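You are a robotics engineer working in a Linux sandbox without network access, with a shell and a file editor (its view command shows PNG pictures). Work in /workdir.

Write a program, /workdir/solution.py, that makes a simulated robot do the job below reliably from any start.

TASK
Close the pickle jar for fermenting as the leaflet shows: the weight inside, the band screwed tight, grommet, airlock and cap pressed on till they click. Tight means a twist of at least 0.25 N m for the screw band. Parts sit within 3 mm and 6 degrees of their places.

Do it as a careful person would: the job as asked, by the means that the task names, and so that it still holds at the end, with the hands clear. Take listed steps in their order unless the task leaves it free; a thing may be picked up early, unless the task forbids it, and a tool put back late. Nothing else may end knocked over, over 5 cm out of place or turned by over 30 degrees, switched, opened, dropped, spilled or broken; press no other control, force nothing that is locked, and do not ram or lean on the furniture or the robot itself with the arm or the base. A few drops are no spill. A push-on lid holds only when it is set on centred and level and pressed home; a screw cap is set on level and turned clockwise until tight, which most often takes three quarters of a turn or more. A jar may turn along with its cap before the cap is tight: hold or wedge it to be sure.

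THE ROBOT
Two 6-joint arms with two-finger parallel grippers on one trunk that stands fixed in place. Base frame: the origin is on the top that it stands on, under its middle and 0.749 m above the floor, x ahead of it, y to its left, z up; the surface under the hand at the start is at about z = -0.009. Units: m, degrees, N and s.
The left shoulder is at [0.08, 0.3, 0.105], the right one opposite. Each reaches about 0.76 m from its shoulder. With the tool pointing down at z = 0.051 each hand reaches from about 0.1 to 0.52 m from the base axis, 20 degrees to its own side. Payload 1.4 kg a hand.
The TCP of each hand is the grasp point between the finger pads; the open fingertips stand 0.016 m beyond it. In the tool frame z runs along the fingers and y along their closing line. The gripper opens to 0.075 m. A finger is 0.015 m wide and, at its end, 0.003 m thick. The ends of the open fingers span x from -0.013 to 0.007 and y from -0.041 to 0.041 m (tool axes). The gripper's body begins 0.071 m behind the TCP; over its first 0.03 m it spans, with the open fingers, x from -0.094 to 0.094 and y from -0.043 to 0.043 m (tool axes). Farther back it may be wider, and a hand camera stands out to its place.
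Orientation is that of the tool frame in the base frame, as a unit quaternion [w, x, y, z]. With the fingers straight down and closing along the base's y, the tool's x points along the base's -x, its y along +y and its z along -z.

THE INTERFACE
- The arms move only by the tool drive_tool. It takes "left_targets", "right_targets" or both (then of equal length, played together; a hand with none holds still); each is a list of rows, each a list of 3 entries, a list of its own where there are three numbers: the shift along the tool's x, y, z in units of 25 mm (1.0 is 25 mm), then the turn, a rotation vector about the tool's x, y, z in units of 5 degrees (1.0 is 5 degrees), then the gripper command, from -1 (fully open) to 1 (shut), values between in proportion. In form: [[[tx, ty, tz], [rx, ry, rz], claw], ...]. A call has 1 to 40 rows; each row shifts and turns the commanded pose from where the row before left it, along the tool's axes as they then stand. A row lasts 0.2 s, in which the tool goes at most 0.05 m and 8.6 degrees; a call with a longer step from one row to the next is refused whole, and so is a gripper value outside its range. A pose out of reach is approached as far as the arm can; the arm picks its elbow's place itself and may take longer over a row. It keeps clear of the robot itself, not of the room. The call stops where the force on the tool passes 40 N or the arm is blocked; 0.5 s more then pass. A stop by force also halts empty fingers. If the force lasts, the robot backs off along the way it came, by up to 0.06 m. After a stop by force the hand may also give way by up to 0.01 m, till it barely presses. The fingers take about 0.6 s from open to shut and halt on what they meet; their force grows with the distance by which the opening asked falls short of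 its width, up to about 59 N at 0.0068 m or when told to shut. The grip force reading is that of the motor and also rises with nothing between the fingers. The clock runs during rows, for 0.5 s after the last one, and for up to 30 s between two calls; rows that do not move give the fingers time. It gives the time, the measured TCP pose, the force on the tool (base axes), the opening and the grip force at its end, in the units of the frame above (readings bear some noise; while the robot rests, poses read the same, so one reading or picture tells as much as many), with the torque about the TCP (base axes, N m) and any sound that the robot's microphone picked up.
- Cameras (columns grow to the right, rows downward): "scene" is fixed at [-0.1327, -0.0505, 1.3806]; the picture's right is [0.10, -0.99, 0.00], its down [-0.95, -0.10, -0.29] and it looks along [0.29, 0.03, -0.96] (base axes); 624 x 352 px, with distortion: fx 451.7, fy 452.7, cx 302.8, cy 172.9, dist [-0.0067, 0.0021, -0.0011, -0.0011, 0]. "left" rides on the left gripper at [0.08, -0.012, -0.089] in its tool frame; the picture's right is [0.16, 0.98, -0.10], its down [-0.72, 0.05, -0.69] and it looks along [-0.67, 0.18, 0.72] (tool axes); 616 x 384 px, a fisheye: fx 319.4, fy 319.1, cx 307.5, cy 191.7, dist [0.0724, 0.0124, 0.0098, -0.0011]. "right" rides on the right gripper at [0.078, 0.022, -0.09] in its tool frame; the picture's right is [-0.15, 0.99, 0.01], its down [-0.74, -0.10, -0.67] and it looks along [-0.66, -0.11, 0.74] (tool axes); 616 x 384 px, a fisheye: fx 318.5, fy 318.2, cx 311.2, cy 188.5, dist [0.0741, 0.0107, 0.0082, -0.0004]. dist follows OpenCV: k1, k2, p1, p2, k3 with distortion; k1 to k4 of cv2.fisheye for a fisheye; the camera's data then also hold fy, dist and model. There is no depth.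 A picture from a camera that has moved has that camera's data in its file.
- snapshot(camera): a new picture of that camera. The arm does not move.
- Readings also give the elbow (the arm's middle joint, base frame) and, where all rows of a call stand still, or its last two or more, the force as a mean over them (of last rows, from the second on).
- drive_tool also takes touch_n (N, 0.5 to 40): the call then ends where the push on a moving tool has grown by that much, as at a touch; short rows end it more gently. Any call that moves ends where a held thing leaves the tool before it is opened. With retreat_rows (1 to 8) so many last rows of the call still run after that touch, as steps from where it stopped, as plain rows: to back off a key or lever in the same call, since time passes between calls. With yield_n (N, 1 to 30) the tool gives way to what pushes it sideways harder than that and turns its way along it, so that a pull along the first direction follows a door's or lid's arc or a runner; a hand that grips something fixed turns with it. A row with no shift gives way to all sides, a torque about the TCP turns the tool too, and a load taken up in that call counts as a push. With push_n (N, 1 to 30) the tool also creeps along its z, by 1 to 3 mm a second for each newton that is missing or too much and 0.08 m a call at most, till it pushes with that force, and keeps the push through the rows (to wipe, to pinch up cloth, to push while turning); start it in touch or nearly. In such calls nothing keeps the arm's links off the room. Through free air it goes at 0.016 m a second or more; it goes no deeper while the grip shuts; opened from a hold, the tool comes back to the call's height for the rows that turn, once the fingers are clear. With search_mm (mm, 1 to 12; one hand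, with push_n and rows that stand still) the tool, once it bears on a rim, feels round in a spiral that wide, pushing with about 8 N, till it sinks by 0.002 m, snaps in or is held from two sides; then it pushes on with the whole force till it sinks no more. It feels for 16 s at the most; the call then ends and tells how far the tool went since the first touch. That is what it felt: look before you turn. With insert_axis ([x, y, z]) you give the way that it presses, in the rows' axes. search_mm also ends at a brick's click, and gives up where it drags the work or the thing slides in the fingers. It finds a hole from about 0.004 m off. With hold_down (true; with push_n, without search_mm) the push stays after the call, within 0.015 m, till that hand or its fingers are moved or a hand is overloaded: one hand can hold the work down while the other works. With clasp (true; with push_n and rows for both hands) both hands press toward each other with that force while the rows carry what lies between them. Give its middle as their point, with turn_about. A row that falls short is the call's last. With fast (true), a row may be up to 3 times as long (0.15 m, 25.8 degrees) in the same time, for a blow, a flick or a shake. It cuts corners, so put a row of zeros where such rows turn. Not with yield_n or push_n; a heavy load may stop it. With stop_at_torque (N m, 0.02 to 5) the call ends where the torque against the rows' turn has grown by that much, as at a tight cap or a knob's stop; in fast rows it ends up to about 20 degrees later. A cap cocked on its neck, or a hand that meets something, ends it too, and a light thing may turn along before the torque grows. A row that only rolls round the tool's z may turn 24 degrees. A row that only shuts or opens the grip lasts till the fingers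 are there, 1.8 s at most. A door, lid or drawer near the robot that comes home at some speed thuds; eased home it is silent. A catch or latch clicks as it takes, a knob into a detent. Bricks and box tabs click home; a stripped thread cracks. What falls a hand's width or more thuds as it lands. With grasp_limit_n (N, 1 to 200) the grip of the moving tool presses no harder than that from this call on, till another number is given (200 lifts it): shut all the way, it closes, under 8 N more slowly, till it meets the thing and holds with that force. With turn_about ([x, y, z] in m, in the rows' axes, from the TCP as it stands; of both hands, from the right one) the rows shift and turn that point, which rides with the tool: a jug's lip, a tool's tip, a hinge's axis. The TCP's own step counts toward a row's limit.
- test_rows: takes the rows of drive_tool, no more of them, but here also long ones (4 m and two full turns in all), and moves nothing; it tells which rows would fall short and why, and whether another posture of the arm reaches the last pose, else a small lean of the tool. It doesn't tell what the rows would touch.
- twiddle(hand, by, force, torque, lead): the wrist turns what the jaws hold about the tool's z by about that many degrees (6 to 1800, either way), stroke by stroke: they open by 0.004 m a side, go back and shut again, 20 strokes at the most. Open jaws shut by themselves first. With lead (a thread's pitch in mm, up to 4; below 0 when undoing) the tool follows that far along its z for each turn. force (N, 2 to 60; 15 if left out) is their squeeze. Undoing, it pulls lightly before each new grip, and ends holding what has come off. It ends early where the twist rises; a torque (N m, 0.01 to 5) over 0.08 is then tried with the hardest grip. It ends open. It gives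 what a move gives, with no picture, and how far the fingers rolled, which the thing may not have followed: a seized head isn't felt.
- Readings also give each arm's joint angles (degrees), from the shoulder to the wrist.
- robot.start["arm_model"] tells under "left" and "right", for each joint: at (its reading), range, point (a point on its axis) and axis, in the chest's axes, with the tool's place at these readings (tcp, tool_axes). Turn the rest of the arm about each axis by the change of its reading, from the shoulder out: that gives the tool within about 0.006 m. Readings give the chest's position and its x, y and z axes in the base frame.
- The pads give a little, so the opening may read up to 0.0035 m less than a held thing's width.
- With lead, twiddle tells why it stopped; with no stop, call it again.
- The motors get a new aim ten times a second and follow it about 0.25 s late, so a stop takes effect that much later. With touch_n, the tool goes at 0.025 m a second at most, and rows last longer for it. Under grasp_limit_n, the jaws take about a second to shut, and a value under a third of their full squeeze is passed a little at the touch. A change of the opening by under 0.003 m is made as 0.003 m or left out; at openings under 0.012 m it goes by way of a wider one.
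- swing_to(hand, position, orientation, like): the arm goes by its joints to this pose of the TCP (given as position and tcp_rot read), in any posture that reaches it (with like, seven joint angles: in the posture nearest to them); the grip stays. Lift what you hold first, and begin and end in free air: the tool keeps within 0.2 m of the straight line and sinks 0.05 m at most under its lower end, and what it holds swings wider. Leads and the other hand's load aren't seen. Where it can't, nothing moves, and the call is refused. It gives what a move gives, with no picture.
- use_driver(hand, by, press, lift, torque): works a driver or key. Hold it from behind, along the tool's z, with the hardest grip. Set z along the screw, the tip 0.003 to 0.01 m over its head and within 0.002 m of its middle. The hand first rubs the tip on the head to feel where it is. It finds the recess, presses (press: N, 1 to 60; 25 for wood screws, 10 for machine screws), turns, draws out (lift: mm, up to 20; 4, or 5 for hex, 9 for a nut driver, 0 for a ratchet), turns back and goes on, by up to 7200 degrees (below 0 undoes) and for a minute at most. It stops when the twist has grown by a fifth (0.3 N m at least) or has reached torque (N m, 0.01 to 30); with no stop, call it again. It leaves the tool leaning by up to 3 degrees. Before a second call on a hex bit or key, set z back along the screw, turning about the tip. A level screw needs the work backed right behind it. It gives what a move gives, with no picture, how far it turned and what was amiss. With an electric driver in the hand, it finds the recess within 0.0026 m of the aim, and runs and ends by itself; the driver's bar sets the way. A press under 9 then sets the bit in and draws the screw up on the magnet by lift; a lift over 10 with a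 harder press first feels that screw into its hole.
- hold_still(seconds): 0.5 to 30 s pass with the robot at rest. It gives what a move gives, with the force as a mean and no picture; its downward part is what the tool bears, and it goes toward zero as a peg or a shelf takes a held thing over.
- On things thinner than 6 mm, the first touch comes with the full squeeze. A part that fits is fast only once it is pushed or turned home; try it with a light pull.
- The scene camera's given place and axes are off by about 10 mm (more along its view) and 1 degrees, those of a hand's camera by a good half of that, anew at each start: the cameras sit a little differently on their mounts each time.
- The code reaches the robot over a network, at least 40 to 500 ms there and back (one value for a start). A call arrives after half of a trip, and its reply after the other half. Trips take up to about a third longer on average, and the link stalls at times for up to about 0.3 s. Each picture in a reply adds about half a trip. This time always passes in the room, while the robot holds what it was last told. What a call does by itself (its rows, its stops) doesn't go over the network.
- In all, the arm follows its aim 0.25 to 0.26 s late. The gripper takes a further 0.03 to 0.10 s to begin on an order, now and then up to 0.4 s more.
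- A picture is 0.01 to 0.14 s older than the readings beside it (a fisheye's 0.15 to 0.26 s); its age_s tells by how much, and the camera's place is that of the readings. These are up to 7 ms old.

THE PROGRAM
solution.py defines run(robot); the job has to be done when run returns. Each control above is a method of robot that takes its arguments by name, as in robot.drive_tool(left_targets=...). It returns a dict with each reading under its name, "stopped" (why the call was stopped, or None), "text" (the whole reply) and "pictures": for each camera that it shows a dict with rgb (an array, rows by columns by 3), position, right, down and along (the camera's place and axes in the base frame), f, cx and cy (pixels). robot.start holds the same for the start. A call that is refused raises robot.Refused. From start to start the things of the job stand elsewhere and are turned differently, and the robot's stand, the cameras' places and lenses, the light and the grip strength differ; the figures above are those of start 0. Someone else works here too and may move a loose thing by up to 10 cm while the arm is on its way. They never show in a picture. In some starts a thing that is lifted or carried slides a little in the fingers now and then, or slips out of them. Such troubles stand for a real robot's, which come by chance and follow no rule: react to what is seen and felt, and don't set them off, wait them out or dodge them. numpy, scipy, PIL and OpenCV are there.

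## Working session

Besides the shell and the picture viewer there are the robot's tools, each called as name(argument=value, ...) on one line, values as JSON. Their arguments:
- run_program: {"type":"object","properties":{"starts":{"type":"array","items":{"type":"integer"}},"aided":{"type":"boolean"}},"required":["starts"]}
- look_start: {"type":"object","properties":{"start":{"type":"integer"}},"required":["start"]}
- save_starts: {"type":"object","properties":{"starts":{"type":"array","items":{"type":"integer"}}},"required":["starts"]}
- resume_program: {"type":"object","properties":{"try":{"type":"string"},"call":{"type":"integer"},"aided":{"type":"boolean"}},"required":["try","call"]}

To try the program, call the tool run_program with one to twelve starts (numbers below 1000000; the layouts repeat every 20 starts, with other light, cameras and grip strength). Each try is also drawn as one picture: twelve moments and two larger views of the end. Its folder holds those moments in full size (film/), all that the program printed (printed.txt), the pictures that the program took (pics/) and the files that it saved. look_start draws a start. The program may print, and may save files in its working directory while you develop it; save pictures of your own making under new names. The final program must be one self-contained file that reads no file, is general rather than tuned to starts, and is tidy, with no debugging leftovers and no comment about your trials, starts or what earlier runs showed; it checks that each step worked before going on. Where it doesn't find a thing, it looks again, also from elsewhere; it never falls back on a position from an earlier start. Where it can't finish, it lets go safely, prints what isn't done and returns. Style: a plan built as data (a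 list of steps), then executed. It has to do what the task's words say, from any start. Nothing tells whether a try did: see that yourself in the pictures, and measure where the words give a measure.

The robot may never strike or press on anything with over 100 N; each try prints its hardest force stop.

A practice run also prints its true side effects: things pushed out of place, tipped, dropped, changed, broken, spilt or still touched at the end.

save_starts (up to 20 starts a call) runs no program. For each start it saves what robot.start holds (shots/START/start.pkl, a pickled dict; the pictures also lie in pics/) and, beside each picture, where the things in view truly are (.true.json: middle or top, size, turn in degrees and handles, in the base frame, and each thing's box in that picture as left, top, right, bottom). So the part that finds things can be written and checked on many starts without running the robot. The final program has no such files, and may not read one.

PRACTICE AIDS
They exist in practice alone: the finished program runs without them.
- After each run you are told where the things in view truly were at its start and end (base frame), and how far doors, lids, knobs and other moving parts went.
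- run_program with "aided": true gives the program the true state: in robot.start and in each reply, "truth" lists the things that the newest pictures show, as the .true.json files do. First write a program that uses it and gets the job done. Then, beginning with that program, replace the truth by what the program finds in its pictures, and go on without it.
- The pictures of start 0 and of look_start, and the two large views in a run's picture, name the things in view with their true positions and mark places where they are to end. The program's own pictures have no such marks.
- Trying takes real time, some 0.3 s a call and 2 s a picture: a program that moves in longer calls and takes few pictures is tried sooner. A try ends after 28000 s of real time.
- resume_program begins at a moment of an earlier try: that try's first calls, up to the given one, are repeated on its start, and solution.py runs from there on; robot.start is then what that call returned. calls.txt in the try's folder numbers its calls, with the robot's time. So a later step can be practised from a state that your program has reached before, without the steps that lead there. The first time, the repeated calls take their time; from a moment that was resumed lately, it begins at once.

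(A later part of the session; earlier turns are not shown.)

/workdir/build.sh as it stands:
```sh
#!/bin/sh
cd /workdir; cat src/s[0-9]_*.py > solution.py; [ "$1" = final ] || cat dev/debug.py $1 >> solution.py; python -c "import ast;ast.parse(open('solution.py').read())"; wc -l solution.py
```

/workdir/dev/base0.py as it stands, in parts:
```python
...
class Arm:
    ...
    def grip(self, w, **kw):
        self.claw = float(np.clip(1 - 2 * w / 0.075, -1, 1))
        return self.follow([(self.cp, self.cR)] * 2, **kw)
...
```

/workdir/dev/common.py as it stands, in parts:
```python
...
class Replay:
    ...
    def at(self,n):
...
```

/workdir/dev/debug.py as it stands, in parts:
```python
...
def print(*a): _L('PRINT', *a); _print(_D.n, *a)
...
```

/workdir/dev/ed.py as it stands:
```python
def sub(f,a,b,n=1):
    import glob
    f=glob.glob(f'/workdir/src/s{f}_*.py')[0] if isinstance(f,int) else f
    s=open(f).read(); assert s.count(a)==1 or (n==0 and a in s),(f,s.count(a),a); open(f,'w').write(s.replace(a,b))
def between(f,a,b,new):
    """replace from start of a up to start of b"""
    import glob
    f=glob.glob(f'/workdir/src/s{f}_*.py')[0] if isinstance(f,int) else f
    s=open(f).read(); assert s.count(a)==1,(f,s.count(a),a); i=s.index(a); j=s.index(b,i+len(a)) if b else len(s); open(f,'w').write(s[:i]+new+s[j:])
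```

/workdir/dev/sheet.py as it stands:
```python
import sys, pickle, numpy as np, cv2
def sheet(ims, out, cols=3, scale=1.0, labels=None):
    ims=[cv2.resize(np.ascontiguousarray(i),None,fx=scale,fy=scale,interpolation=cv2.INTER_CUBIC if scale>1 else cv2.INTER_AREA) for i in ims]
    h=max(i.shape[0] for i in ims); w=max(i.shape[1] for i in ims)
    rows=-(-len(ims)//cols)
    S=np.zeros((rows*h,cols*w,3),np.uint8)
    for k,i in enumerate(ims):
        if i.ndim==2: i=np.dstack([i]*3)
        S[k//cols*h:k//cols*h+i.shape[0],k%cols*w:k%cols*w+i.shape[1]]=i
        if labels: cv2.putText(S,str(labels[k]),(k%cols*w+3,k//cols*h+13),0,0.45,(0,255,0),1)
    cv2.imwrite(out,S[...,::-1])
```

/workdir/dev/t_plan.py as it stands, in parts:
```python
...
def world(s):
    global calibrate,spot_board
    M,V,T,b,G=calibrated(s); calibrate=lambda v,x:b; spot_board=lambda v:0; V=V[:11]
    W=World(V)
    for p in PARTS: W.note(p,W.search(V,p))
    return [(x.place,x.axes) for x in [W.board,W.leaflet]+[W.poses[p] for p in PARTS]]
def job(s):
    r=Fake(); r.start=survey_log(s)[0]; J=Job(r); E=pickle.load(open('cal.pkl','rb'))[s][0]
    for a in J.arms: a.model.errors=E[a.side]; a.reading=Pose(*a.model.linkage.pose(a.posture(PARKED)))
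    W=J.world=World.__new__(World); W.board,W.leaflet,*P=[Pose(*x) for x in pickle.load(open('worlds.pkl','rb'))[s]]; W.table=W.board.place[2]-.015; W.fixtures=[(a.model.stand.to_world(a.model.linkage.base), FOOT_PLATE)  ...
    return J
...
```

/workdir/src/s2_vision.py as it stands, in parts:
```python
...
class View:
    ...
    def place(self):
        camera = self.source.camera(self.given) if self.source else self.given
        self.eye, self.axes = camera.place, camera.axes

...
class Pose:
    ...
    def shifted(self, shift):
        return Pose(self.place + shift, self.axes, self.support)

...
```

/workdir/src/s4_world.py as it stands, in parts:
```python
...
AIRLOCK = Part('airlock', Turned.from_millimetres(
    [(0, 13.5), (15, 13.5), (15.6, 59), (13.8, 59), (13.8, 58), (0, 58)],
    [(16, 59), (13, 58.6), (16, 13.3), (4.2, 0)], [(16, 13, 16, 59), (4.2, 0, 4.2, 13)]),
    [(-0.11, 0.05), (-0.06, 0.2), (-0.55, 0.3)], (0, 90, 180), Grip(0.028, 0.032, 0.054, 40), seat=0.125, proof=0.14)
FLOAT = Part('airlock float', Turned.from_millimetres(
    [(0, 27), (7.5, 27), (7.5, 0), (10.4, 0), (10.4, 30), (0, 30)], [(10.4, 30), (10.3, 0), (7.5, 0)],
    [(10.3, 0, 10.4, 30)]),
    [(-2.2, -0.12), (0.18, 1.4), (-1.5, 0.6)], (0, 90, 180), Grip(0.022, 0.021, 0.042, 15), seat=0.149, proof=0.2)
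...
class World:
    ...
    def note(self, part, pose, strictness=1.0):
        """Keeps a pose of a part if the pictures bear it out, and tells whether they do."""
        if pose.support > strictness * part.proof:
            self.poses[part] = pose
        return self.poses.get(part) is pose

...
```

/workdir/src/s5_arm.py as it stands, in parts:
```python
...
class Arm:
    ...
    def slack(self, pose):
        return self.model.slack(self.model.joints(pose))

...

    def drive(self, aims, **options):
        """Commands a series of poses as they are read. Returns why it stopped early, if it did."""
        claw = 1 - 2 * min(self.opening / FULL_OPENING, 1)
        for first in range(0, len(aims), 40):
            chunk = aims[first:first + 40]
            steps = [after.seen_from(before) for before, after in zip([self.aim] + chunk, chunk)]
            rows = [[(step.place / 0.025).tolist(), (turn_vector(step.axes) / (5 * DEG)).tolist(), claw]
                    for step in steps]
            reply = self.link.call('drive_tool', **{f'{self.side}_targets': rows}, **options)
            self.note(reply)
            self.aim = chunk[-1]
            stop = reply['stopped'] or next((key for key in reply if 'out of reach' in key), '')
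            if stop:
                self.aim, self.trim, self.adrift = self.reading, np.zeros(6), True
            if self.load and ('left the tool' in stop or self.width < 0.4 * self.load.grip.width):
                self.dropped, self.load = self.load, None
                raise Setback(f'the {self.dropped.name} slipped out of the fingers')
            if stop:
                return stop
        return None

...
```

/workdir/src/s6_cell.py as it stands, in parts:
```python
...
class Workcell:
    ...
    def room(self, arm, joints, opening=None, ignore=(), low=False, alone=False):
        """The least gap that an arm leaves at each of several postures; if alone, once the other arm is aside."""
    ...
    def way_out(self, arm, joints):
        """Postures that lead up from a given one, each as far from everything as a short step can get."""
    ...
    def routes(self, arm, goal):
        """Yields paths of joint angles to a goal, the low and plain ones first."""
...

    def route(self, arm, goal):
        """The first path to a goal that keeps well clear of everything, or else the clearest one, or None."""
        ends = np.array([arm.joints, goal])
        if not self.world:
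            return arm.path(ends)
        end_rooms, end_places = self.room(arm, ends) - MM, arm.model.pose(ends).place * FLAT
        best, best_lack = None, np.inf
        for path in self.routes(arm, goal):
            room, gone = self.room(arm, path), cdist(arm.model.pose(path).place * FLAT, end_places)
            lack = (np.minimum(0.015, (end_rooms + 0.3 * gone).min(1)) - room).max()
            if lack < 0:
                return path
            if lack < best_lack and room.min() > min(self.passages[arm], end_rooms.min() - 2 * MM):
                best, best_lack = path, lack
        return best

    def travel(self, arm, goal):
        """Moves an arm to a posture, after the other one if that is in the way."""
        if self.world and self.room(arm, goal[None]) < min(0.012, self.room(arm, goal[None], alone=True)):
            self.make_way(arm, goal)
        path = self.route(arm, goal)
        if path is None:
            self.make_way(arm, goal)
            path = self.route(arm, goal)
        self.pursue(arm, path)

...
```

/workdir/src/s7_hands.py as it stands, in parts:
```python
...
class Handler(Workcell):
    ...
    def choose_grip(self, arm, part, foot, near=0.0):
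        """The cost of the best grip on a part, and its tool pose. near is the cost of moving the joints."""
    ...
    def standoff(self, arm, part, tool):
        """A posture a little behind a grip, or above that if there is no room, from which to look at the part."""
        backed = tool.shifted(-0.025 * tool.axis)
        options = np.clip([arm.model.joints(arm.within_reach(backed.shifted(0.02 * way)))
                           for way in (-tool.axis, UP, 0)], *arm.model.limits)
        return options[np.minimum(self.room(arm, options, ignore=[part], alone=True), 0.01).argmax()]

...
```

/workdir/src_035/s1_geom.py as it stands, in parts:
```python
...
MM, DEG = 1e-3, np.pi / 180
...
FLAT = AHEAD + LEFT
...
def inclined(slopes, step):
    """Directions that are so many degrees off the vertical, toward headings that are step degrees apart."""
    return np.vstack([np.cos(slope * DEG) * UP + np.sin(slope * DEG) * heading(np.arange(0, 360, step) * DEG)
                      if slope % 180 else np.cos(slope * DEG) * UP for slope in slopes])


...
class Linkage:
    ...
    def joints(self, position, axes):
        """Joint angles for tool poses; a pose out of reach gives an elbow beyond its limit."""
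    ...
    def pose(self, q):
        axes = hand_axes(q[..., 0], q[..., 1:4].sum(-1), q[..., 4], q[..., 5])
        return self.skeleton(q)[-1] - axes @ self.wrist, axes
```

```bash
cd /workdir/dev && cat > t_r344.py <<'E'
from common import *
R=Replay(38,344)
R.at(R.looks[-1]); J=R.job; l,a=J.arms
a.load=None; J.world.fitted.append(AIRLOCK); J.world.poses.pop(AIRLOCK,None)
for x in J.arms: x.note(R.rec[523][2]); x.opening=x.width
print([p.name for p in J.world.fitted],[p.name for p in J.world.poses])
c,t=J.choose_grip(a,FLOAT,None); a.opening=FLOAT.grip.opening
g=J.standoff(a,FLOAT,t)
print(c,(g/DEG).round(),a.model.pose(g).place,J.room(a,np.array([a.joints,g]))*1e3)
for q in J.way_out(a,g): print((q/DEG).round(),a.model.pose(q).place.round(3),J.room(a,q[None])*1e3,a.model.slack(q)/DEG)
for p in J.routes(a,g):
    r=J.room(a,p); i=r.argmin(); print(len(p),i,round(r.min()*1e3,1),(p[i]/DEG).round(),a.model.pose(p[i]).place.round(3))
E
python t_r344.py
```

```text
['glass weight', 'sealing ring', 'vented lid', 'screw band', 'grommet', 'airlock'] ['airlock cap', 'airlock float', 'jar']
18.973647594128057 [ 141.   76. -100.    7.  -26.   -4.] [-0.06 -0.12  0.06] [14.55 18.54]
[ 141.   76. -100.    7.  -26.   -4.] [-0.06 -0.12  0.06] [18.54] 17.139587746767763
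[143.  77. -98.   4. -25.  -2.] [-0.06 -0.12  0.07] [30.01] 13.970931988257854
20 13 -61.6 [117.  74. -83.   3. -18.  -3.] [-0.02 -0.04  0.09]
21 13 -61.5 [117.  76. -81.  -0. -18.  -3.] [-0.02 -0.04  0.11]
21 13 -46.2 [109.  85. -87.  -0. -15.  -3.] [ 0.02 -0.06  0.12]
24 18 -39.6 [125.  87. -97.   2. -20.  -4.] [-0.01 -0.1   0.1 ]
22 13 -62.4 [117.  77. -78.  -4. -18.  -4.] [-0.01 -0.04  0.12]
22 11 -45.0 [ 98.  88. -82.  -4. -12.  -3.] [ 0.06 -0.06  0.15]
25 18 -36.5 [125.  88. -94.  -3. -20.  -4.] [-0.01 -0.11  0.12]
22 12 -62.8 [116.  77. -74.  -8. -18.  -4.] [-0.01 -0.04  0.14]
23 11 -45.4 [ 98.  88. -80.  -6. -12.  -3.] [ 0.06 -0.06  0.17]
26 18 -35.0 [125.  89. -91.  -8. -20.  -4.] [-0.01 -0.11  0.14]
23 10 -57.8 [107.  80. -69.  -8. -15.  -3.] [ 0.02 -0.02  0.17]
23 14 -37.2 [118.  90. -83.  -7. -18.  -4.] [ 0.   -0.08  0.16]
26 17 -23.2 [124.  94. -89.  -8. -20.  -4.] [-0.   -0.11  0.16]
24 10 -53.6 [107.  83. -68.  -9. -15.  -3.] [ 0.02 -0.03  0.19]
23 10 -33.1 [ 98.  94. -78.  -6. -12.  -3.] [ 0.06 -0.06  0.19]
26 23 -13.2 [141.  83. -94.   1. -26.  -4.] [-0.06 -0.11  0.1 ]
26 10 -45.1 [107.  87. -67.  -8. -15.  -3.] [ 0.02 -0.03  0.21]
25 10 -27.1 [ 98.  97. -77.  -6. -12.  -3.] [ 0.06 -0.06  0.21]
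27 23 -14.6 [141.  86. -93.   1. -26.  -4.] [-0.07 -0.11  0.12]
28 9 -44.8 [ 98.  86. -61.  -8. -12.  -3.] [ 0.05 -0.01  0.23]
26 10 -25.8 [ 94.  98. -75.  -7. -11.  -3.] [ 0.07 -0.06  0.22]
29 25 -15.7 [141.  86. -93.   1. -26.  -4.] [-0.07 -0.11  0.12]
30 11 -43.9 [103.  91. -60.  -8. -13.  -3.] [ 0.03 -0.02  0.26]
28 11 -21.4 [ 94.  99. -70.  -8. -11.  -3.] [ 0.07 -0.06  0.25]
30 26 -17.0 [141.  86. -92.   2. -26.  -4.] [-0.07 -0.1   0.12]
32 12 -41.3 [103.  93. -57.  -8. -13.  -3.] [ 0.03 -0.02  0.28]
30 26 -18.8 [141.  86. -92.   3. -26.  -4.] [-0.07 -0.1   0.12]
32 28 -18.8 [141.  86. -92.   3. -26.  -4.] [-0.07 -0.1   0.12]
35 12 -46.5 [ 98.  93. -52.  -7. -12.  -3.] [ 0.05 -0.01  0.31]
33 29 -20.8 [141.  85. -92.   3. -26.  -4.] [-0.08 -0.1   0.11]
35 31 -20.8 [141.  85. -92.   3. -26.  -4.] [-0.08 -0.1   0.11]
37 13 -40.1 [ 98.  93. -46.  -9. -12.  -3.] [ 0.05 -0.01  0.33]
35 31 -22.7 [141.  84. -92.   4. -26.  -4.] [-0.08 -0.1   0.11]
36 32 -22.7 [141.  84. -92.   4. -26.  -4.] [-0.08 -0.1   0.11]
29 21 -61.6 [117.  76. -77.   2. -18.  -3.] [-0.03 -0.01  0.12]
31 22 -46.8 [109.  86. -80.   1. -15.  -3.] [ 0.01 -0.03  0.15]
31 24 -44.1 [114.  89. -86.   2. -17.  -3.] [ 0.   -0.05  0.14]
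31 23 -63.0 [118.  76. -76.   3. -18.  -3.] [-0.03 -0.01  0.12]
33 24 -49.8 [110.  86. -79.   2. -16.  -3.] [ 0.01 -0.03  0.16]
34 24 -44.6 [105.  93. -79.   0. -14.  -3.] [ 0.03 -0.04  0.19]
24 15 -61.7 [115.  76. -79.   0. -16.  -2.] [-0.02 -0.03  0.11]
25 15 -62.2 [115.  77. -77.  -3. -16.  -2.] [-0.02 -0.04  0.12]
24 14 -42.9 [104.  87. -83.  -2. -13.  -2.] [ 0.03 -0.05  0.15]
27 20 -30.6 [127.  87. -94.  -1. -20.  -2.] [-0.02 -0.11  0.11]
26 15 -62.8 [115.  78. -75.  -6. -17.  -2.] [-0.01 -0.04  0.14]
25 13 -46.7 [ 98.  89. -79.  -5. -11.  -2.] [ 0.05 -0.05  0.17]
28 20 -34.7 [126.  88. -91.  -6. -20.  -2.] [-0.01 -0.11  0.13]
26 13 -62.6 [110.  80. -70.  -8. -15.  -2.] [ 0.   -0.03  0.17]
26 18 -46.3 [126.  86. -84.  -8. -20.  -2.] [-0.03 -0.09  0.15]
29 20 -28.3 [126.  91. -89.  -8. -20.  -2.] [-0.01 -0.11  0.15]
27 13 -49.9 [110.  84. -69.  -8. -15.  -2.] [ 0.01 -0.03  0.19]
26 17 -37.8 [125.  92. -83.  -8. -19.  -2.] [-0.02 -0.09  0.17]
29 19 -18.4 [125.  97. -87.  -8. -19.  -2.] [-0.01 -0.11  0.17]
28 14 -45.7 [114.  88. -70.  -8. -16.  -2.] [-0.01 -0.04  0.2 ]
26 12 -26.1 [ 98.  97. -76.  -6. -11.  -2.] [ 0.06 -0.06  0.21]
29 25 -6.1 [143.  84. -93.  -1. -25.  -2.] [-0.07 -0.12  0.11]
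30 12 -44.3 [105.  89. -64.  -8. -14.  -2.] [ 0.02 -0.02  0.23]
28 12 -19.8 [ 98.  99. -75.  -7. -11.  -2.] [ 0.06 -0.06  0.23]
30 26 -7.4 [143.  83. -93.   1. -25.  -2.] [-0.07 -0.12  0.1 ]
31 12 -43.8 [105.  91. -63.  -8. -14.  -2.] [ 0.02 -0.02  0.25]
29 11 -15.5 [ 91. 100. -73.  -6.  -9.  -3.] [ 0.08 -0.06  0.24]
31 27 -8.4 [143.  84. -93.   1. -25.  -2.] [-0.07 -0.12  0.1 ]
33 13 -43.0 [105.  92. -60.  -8. -14.  -2.] [ 0.02 -0.02  0.27]
31 12 -14.1 [ 91. 100. -69.  -8.  -9.  -3.] [ 0.08 -0.06  0.26]
32 28 -9.6 [143.  83. -93.   1. -25.  -2.] [-0.08 -0.12  0.1 ]
35 13 -42.3 [101.  93. -55.  -7. -12.  -2.] [ 0.04 -0.01  0.29]
33 29 -10.6 [143.  83. -93.   2. -25.  -2.] [-0.08 -0.11  0.1 ]
34 30 -10.6 [143.  83. -93.   2. -25.  -2.] [-0.08 -0.11  0.1 ]
38 13 -44.0 [ 97.  92. -48.  -9. -11.  -2.] [ 0.05 -0.01  0.32]
36 31 -11.7 [143.  85. -90.   1. -25.  -2.] [-0.09 -0.11  0.12]
37 32 -11.7 [143.  85. -90.   1. -25.  -2.] [-0.09 -0.11  0.12]
40 14 -39.5 [ 97.  93. -44.  -8. -11.  -2.] [ 0.05 -0.01  0.34]
38 33 -13.2 [143.  85. -90.   1. -25.  -2.] [-0.09 -0.11  0.12]
38 33 -13.2 [143.  85. -90.   1. -25.  -2.] [-0.09 -0.11  0.12]
32 22 -60.6 [115.  77. -73.  -0. -16.  -2.] [-0.03 -0.01  0.14]
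33 24 -45.9 [114.  85. -80.   0. -16.  -2.] [-0.01 -0.04  0.15]
34 27 -47.0 [121.  86. -87.   1. -18.  -2.] [-0.02 -0.07  0.13]
34 24 -62.9 [116.  77. -73.   0. -17.  -2.] [-0.03 -0.01  0.14]
35 25 -46.5 [111.  86. -77.  -0. -15.  -2.] [-0.   -0.03  0.16]
36 27 -46.5 [114.  89. -82.  -0. -16.  -2.] [-0.   -0.05  0.16]
```

```bash
cd /workdir/dev && cat > e.py <<'E'
from ed import *
between(6,"    def route(self","    def travel(",'''    def route(self, arm, goal):
        """The first path to a goal that keeps well clear of everything, or else the clearest one, or None."""
        ends, paths = np.array([arm.joints, goal]), {}
        if not self.world:
            return arm.path(ends)
        end_rooms, end_places = self.room(arm, ends) - MM, arm.model.pose(ends).place * FLAT

        def lack(postures):
            gone = cdist(arm.model.pose(postures).place * FLAT, end_places)
            return np.minimum(0.015, (end_rooms + 0.3 * gone).min(1)) - self.room(arm, postures)

        for path in self.routes(arm, goal):
            paths[lack(path).max()] = path
            if min(paths) < 0:
                return path
        path = arm.bent(paths[min(paths)], lack)
        return path if self.room(arm, path).min() > min(self.passages[arm], end_rooms.min() - 2 * MM) else None

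''')
sub(5,'''    def drive(self, aims''','''    def bent(self, path, lack):
        """A path, pushed aside bit by bit where it lacks room the most, for as long as that helps."""
        rows, nudges = np.arange(len(path)), 3 * MM * inclined((0, 45, 90, 135), 45)
        for _ in range(20):
            lacks = lack(path)
            worst = lacks.argmax()
            options = self.model.joints(self.model.pose(path[[worst] * len(nudges)]).shifted(nudges))
            gains = np.where(self.model.slack(options) > 0, lacks[worst] - lack(options), 0)
            if lacks[worst] < 0 or gains.max() < MM:
                break
            shares = np.interp(rows, (max(worst - 5, -1), worst, min(worst + 5, rows[-1])), (0, 1, 0))
            path = path + np.outer(shares, options[gains.argmax()] - path[worst])
        return self.path([self.joints, *path])

    def drive(self, aims''')
E
python e.py; cd ..; ./build.sh; sed -n 1,163p src/s1_geom.py; cat src/s3_calib.py | sed -n 1,110p
```

```text
2396 solution.py
"""Closes a pickle jar for fermenting with a two-armed robot.

The program surveys the table, calibrates both arms against what their cameras see, and then
works through PLAN. Lengths are metres and angles radians, unless a name or comment says otherwise.
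"""
from contextlib import contextmanager, suppress
from copy import copy
from dataclasses import dataclass
from itertools import product

import cv2
import numpy as np
from scipy.optimize import least_squares
from scipy.spatial.distance import cdist
from scipy.spatial.transform import Rotation

MM, DEG = 1e-3, np.pi / 180
AHEAD, LEFT, UP = np.eye(3)
FLAT = AHEAD + LEFT
FULL_OPENING = 0.075


# ---------------------------------------------------------------- geometry

def norm(v):
    return np.linalg.norm(v, axis=-1)


def dot(a, b):
    return (a * b).sum(-1)


def unit(v):
    return v / (norm(v)[..., None] + 1e-12)


def along(amount, direction):
    return np.asarray(amount)[..., None] * direction


def turn(vector):
    """Rotation matrices for rotation vectors."""
    vector = np.asarray(vector, float)
    return Rotation.from_rotvec(vector.reshape(-1, 3)).as_matrix().reshape(vector.shape + (3,))


def about(axis, angle):
    return turn(along(angle, axis))


def turn_vector(matrix):
    return Rotation.from_matrix(matrix).as_rotvec()


def apply(matrix, v):
    return (matrix @ np.asarray(v)[..., None])[..., 0]


def angle_between(a, b):
    return np.arctan2(norm(np.cross(a, b)), dot(a, b))


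def swing(a, b):
    """The shortest rotation that takes direction a to direction b."""
    return about(unit(np.cross(a, b)), angle_between(a, b))


def frame(axis):
    """A rotation whose z is the given axis."""
    x = unit(np.cross(LEFT if abs(axis[1]) < 0.9 else AHEAD, axis))
    return np.array([x, np.cross(axis, x), axis]).T


def squared_up(matrix):
    u, _, vt = np.linalg.svd(matrix)
    return u @ vt


def heading(angle):
    return along(np.cos(angle), AHEAD) + along(np.sin(angle), LEFT)


def bearing(v):
    return np.arctan2(v[..., 1], v[..., 0])


def grid(*axes):
    """All combinations of the given values, one in each row."""
    return np.stack(np.meshgrid(*axes, indexing='ij'), -1).reshape(-1, len(axes)).astype(float)


def spread(limit, step):
    count = int(limit / step + 0.5)
    return np.arange(-count, count + 1) * step


def inclined(slopes, step):
    """Directions that are so many degrees off the vertical, toward headings that are step degrees apart."""
    return np.vstack([np.cos(slope * DEG) * UP + np.sin(slope * DEG) * heading(np.arange(0, 360, step) * DEG)
                      if slope % 180 else np.cos(slope * DEG) * UP for slope in slopes])


def box_distance(points, half):
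    """Signed distance to a box around the origin."""
    beyond = abs(points) - half
    return norm(np.maximum(beyond, 0)) + np.minimum(beyond.max(-1), 0)


def hand_axes(yaw, pitch, lean=0.0, roll=0.0):
    """Tool axes for fingers that point down, pitched toward the heading yaw and leant sideways."""
    return (about(UP, yaw) @ about(-LEFT, pitch) @ about(AHEAD, lean)
            @ np.diag([-1.0, 1.0, -1.0]) @ about(UP, roll))


class Linkage:
    """Closed-form kinematics of an arm: base yaw, three pitch joints, wrist lean and roll."""

    def __init__(self, model, chest):
        used = [0, 1, 3, 4, 5, 6]
        points, axes = np.array(model['point'])[used] + chest, np.array(model['axis'])[used]
        tcp, tool = np.array(model['tcp']) + chest, squared_up(np.array(model['tool_axes']).T)
        wrist = points[5] + axes[5] * dot(points[4] - points[5], axes[5])
        self.base = points[0] * FLAT
        plane = np.array([unit((wrist - self.base) * FLAT), UP]).T
        chain = (np.vstack([points[1:4], wrist]) - self.base) @ plane
        self.shoulder, self.lengths = chain[0], norm(np.diff(chain, axis=0))
        self.wrist = (wrist - tcp) @ tool
        q = self.joints(tcp, tool)
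        inward = -heading(q[0] + np.pi / 2)
        own_axes = np.array([UP, inward, inward, inward, np.cross(inward, tool[:, 2]), tool[:, 2]])
        travel = np.radians(np.array(model['range']) - np.array(model['at'])[:, None])[used]
        self.limits = np.sort(q[:, None] + np.sign(dot(own_axes, axes))[:, None] * travel) + [DEG, -DEG]
        self.limits[2, 1] = min(self.limits[2, 1], -12 * DEG)

    def joints(self, position, axes):
        """Joint angles for tool poses; a pose out of reach gives an elbow beyond its limit."""
        upper, fore, link = self.lengths
        wrist = position + axes @ self.wrist - self.base
        yaw = bearing(wrist)
        local = about(UP, -yaw) @ axes
        pitch = np.arctan2(local[..., 0, 2], -local[..., 2, 2])
        out = norm(wrist * FLAT) - link * np.sin(pitch) - self.shoulder[0]
        up = wrist[..., 2] + link * np.cos(pitch) - self.shoulder[1]
        stretch = (out ** 2 + up ** 2 - upper ** 2 - fore ** 2) / (2 * upper * fore)
        elbow = -np.arccos(np.clip(stretch, -1, 1))
        shoulder = np.arctan2(up, out) - np.arctan2(fore * np.sin(elbow), upper + fore * np.cos(elbow))
        return np.stack([yaw, shoulder, elbow, pitch - shoulder - elbow,
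                         np.arcsin(np.clip(local[..., 1, 2], -1, 1)),
                         np.arctan2(local[..., 1, 0], local[..., 1, 1])], -1)

    def skeleton(self, q):
        """Places of shoulder, elbow, wrist pitch joint and wrist centre."""
        out = heading(q[..., 0])
        slopes = np.cumsum(q[..., 1:4], -1) - [0, 0, np.pi / 2]
        points = [self.base + self.shoulder[0] * out + self.shoulder[1] * UP]
        for i, length in enumerate(self.lengths):
            points.append(points[-1] + length * (along(np.cos(slopes[..., i]), out)
                                                 + along(np.sin(slopes[..., i]), UP)))
        return points

    def pose(self, q):
        axes = hand_axes(q[..., 0], q[..., 1:4].sum(-1), q[..., 4], q[..., 5])
        return self.skeleton(q)[-1] - axes @ self.wrist, axes

# ---------------------------------------------------------------- calibration

BOARD_SIZE = np.array([0.480, 0.280, 0.015])
WORK_AREA = np.array([[-0.16, -0.56], [0.72, 0.56]])
CUBE = grid([-1, 1], [-1, 1], [-1, 1])
PALM = grid([-0.090, 0.020], [-0.094, 0.094], [-0.100, -0.066])


class Chart:
    """A regular grid over the table top; its maps are indexed by x, then y."""

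    def __init__(self, cell, area=WORK_AREA):
        self.cell = cell
        xs, ys = (np.arange(low, high, cell) for low, high in area.T)
        self.points = grid(xs, ys, [0]).reshape(len(xs), len(ys), 3).astype(np.float32)

    def offsets(self, reach):
        steps = spread(reach, self.cell)
        return grid(steps, steps, [0]).reshape(len(steps), len(steps), 3)

    def peaks(self, scores, count, apart):
        scores, points = scores.ravel().copy(), self.points.reshape(-1, 3)
        for _ in range(count):
            best = scores.argmax()
            yield points[best].astype(float), float(scores[best])
            scores[norm(points - points[best]) < apart] = -np.inf


def filtered(values, kernel):
    return cv2.filter2D(values.astype(np.float32), -1, kernel.astype(np.float32), borderType=cv2.BORDER_CONSTANT)


class FixedCamera:
    """The scene camera, with the errors of its given place and axes."""
    SPREAD = np.repeat([12 * MM, DEG], 3)

    def __init__(self):
        self.errors, self.cast = np.zeros(6), np.zeros(3)

    def camera(self, given):
        return Pose(given.place + self.errors[:3], turn(self.errors[3:]) @ given.axes)


class ArmModel:
    """Links an arm's readings to its true pose.

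    The errors are six joint offsets, a tilt and a shift of the base, and a turn of the hand's camera.
    """
    SPREAD = np.r_[np.radians([0.4, 1.0, 0.5, 2.5, 1.8, 1.8, 0.3, 1.3]), 9 * MM, 3 * MM, 3 * MM, [0.4 * DEG] * 3]

    def __init__(self, linkage, tool, view, opening):
        self.linkage = linkage
        self.tool_from_camera = tool.seen_from(view.given)
        self.mount = camera_mount(view, tool, opening)
        self.errors, self.cast = np.zeros(len(self.SPREAD)), np.zeros(3)

    @property
    def stand(self):
        tilt = turn(np.r_[self.errors[6:8], 0])
        return Pose(self.linkage.base - tilt @ self.linkage.base + self.errors[8:11], tilt)

    @property
    def limits(self):
        """The least and the greatest readings of the joints at which their true angles are in range too."""
        return np.clip(self.linkage.limits.T - self.errors[:6], *self.linkage.limits.T)

    def slack(self, joints):
        """How far the nearest joint is from its limit."""
        low, high = self.limits
        return np.minimum(joints - low, high - joints).min(-1)

    def pose(self, joints):
        """The true tool pose for joint angles as they are read."""
        return self.stand.carrying(Pose(*self.linkage.pose(joints + self.errors[:6])))

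    def joints(self, pose):
        """The joint angles that are read at a true tool pose."""
        local = pose.seen_from(self.stand)
        return self.linkage.joints(local.place, local.axes) - self.errors[:6]

    def true(self, reading):
        return self.pose(self.linkage.joints(reading.place, reading.axes))

    def camera_on(self, tool):
        return tool.carrying(Pose(np.zeros(3), turn(self.errors[11:]))).carrying(self.mount)

    def camera(self, given):
        return self.camera_on(self.true(given.carrying(self.tool_from_camera)))

    def skeleton(self, joints):
        """Places of foot, shoulder, elbow, the bend of the forearm, wrist pitch joint and wrist centre."""
        shoulder, elbow, *wrist = self.linkage.skeleton(joints + self.errors[:6])
        bend = elbow + 0.055 * np.cross(unit(wrist[0] - elbow), heading(joints[..., 0] + np.pi / 2))
        return self.stand.to_world(np.stack([self.linkage.base + 0 * elbow, shoulder, elbow, bend, *wrist], -2))

    def bodies(self, joints, opening):
        """The corners of convex pieces that cover the arm."""
        tool, chain = self.pose(joints), self.skeleton(joints)
        links = [np.vstack([a + 0.04 * CUBE, b + 0.04 * CUBE]) for a, b in zip(chain, chain[1:])]
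        stalk = np.vstack([chain[-1] + 0.01 * CUBE, tool.to_world(self.mount.place + 0.02 * CUBE)])
        return links + [stalk] + hand_bodies(tool, opening)

    def view(self, picture, opening):
        """A hand camera's picture, placed, with the hand itself masked."""
        view = View(picture, self)
        return view.without(*hand_bodies(self.true(view.given.carrying(self.tool_from_camera)), opening))


def hand_bodies(tool, opening):
```

```bash
cd /workdir/dev && cat > t_r344.py <<'E'
from common import *
R=Replay(38,344)
R.at(R.looks[-1]); J=R.job; l,a=J.arms
a.load=None; J.world.fitted.append(AIRLOCK); J.world.poses.pop(AIRLOCK,None)
for x in J.arms: x.note(R.rec[523][2]); x.opening=x.width
c,t=J.choose_grip(a,FLOAT,None); a.opening=FLOAT.grip.opening
g=J.standoff(a,FLOAT,t)
t0=time.time(); p=J.route(a,g); print(time.time()-t0)
for q,r in zip(p,J.room(a,p)): print(round(r*1e3,1),(q/DEG).round(),(a.model.pose(q).place*1e3).round())
print(abs(p[-1]-g).max())
E
python t_r344.py
```

```text
2.276679754257202
28.6 [ 60.  72. -42.  -8.  -0.  -2.] [238.  19. 236.]
39.1 [ 59.  74. -43.  -7.   0.  -3.] [242.  15. 249.]
39.1 [ 59.  79. -47.  -7.   0.  -3.] [231.  -5. 255.]
39.1 [ 59.  84. -52.  -7.   0.  -3.] [219. -25. 259.]
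39.1 [ 59.  89. -57.  -8.   0.  -3.] [206. -46. 261.]
39.1 [ 59.  94. -62.  -8.   0.  -3.] [194. -66. 261.]
39.1 [ 59.  99. -67.  -8.   0.  -3.] [182. -86. 259.]
39.1 [ 59. 104. -72.  -8.   0.  -3.] [ 170. -107.  255.]
39.1 [ 59. 109. -77.  -8.   0.  -3.] [ 159. -126.  249.]
39.1 [ 66. 109. -78.  -8.  -2.  -3.] [ 143. -120.  243.]
39.1 [ 72. 109. -79.  -8.  -4.  -3.] [ 127. -115.  236.]
39.0 [ 79. 108. -80.  -9.  -6.  -3.] [ 111. -112.  230.]
25.2 [ 85. 108. -81.  -9.  -7.  -3.] [  94. -110.  225.]
16.7 [ 92. 107. -83.  -9.  -9.  -3.] [  78. -109.  219.]
17.0 [ 98. 107. -83.  -9. -11.  -3.] [  63. -108.  214.]
20.0 [105. 106. -85.  -9. -13.  -2.] [  46. -111.  209.]
21.5 [111. 106. -86.  -9. -15.  -2.] [  30. -116.  203.]
19.8 [118. 106. -87.  -9. -17.  -1.] [  15. -121.  198.]
15.1 [125. 105. -89.  -9. -19.  -1.] [   1. -128.  194.]
15.6 [132. 105. -90. -10. -21.  -0.] [ -14. -135.  190.]
21.6 [138. 103. -90.  -9. -23.  -1.] [ -30. -138.  187.]
24.1 [145. 102. -90. -10. -25.   0.] [ -45. -147.  183.]
27.6 [146.  99. -87.  -9. -25.   1.] [ -60. -140.  183.]
24.1 [146.  97. -89.  -8. -24.   1.] [ -64. -139.  172.]
21.2 [146.  94. -90.  -7. -24.   1.] [ -67. -139.  160.]
17.6 [147.  90. -92.  -5. -24.   2.] [ -70. -139.  136.]
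17.2 [147.  87. -95.  -2. -24.   2.] [ -70. -143.  113.]
16.0 [146.  82. -97.   1. -24.   1.] [ -68. -137.   89.]
32.3 [145.  77. -99.   4. -25.  -0.] [ -63. -132.   66.]
18.5 [ 141.   76. -100.    7.  -26.   -4.] [ -55. -117.   55.]
0.0
```

```bash
cd /workdir/dev && sed -i 's/W.table=W.board.place\[2\]-.015;/W.table=W.board.place[2]-.015;/' t_plan.py && timeout 560 python t_plan.py 2>&1 | cut -c1-220 | sort -n
```

```text
0 [30 16] we:NONE we:l-5 ->[24 -1]t0 we:l10 ri:l10 li:l10 ba:l10 gr:l10 ai:l12 fl:l28 ca:l18 44s
1 [31 10] ja:l10 ->[25  6]t0 we:l10 ri:l10 li:l10 ba:l10 gr:l10 ai:l16 fl:r26 ca:r24 34s
2 [35  4] ja:l10 ->[28  5]t0 we:l10 ri:l10 li:l10 ba:l38/c9 gr:r16 ai:r20 fl:r28 ca:r24 31s
3 [20 13] ja:l10 ->[26  7]t0 we:l12 ri:l10 li:r16 ba:l10 gr:l10 ai:r22 fl:r28 ca:r24 37s
4 [15  6] ja:l10 ->[24  2]t0 we:l10 ri:l10 li:r12 ba:l12 gr:l10 ai:r16 fl:NONE fl:r70/c19 ->[ 33 -10]t25 fl:r24 ca:r20 43s
5 [34  7] ja:l12 ->[31  2]t0 we:l12 ri:l10 li:NONE li:l-25 ->[25 18]t0 li:l12 ba:l28 gr:l12 ai:r20 fl:l24 ca:r24 47s
6 [41  5] ja:l20 ->[33 12]t0 we:l14 ri:l12 li:NONE li:l-5 ->[21  0]t0 li:l14 ba:l14 gr:l14 ai:l20 fl:l26 ca:l26 43s
7 [41 19] ja:l10 ->[24  0]t0 we:r30 ri:l10 li:NONE li:l-30 ->[26 14]t0 li:l10 ba:r36 gr:l10 ai:l16 fl:r24 ca:r20 53s
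8 [ 30 -18] ja:r32 ->[25 18]t0 we:l10 ri:l10 li:l14 ba:l10 gr:l10 ai:l24 fl:l24 ca:l34 42s
9 [18 18] ja:l10 ->[27  8]t0 we:l12 ri:r16 li:l10 ba:l12 gr:l12 ai:r22 fl:r28 ca:r26 39s
10 [22  4] we:NONE we:l-0 ->[44 30]t0 we:l10 ri:r16 li:l10 ba:l10 gr:l10 ai:r18 fl:r26 ca:r22 49s
11 [ 23 -18] ja:r22 ->[25 11]t0 we:l10 ri:l10 li:l10 ba:l10 gr:l10 ai:l16 fl:l24 ca:l20 40s
12 [30 -9] ja:r12 ->[28 -4]t0 we:l18 ri:l14 li:l14 ba:l16 gr:l16 ai:r18 fl:r26 ca:r22 33s
13 [28 16] ja:l30 ->[ 33 -13]t0 we:r10 ri:r30 li:NONE li:l-10 ->[21  0]t0 li:r10 ba:NONE ba:l10 ->[21  0]t0 ba:r10 gr:NONE gr:l10 ->[23  0]t0 gr:r10 ai:r12 fl:r20 ca:r16 59s
14 [28  7] ja:l10 ->[29  0]t0 we:r36 ri:l10 li:l12 ba:l32 gr:r12 ai:r20 fl:r24 ca:r22 45s
15 [ 27 -15] ja:r14 ->[28  4]t0 we:l12 ri:l18 li:l10 ba:l12 gr:r14 ai:r20 fl:r28 ca:r22 39s
16 [40  4] ja:l18 ->[31  0]t0 we:r38 ri:l14 li:l16 ba:l16 gr:r16 ai:r24 fl:l28 ca:r24 34s
17 [28 -4] ja:r10 ->[28  0]t0 we:r12 ri:l12 li:r12 ba:l14 gr:r12 ai:r18 fl:r24 ca:r22 37s
18 [44 13] ja:l18 ->[25 -9]t0 we:l20 ri:r10 li:r10 ba:l20 gr:r10 ai:r14 fl:r24 ca:r20 40s
19 [20 -5] ja:r10 ->[21 -3]t0 we:l12 ri:l10 li:l12 ba:l12 gr:l12 ai:r16 fl:l26 ca:r20 37s
```

```bash
cd /workdir && ./build.sh && cp -r src src_039 && awk 'length>120' src/*.py
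```

```text
2396 solution.py
```

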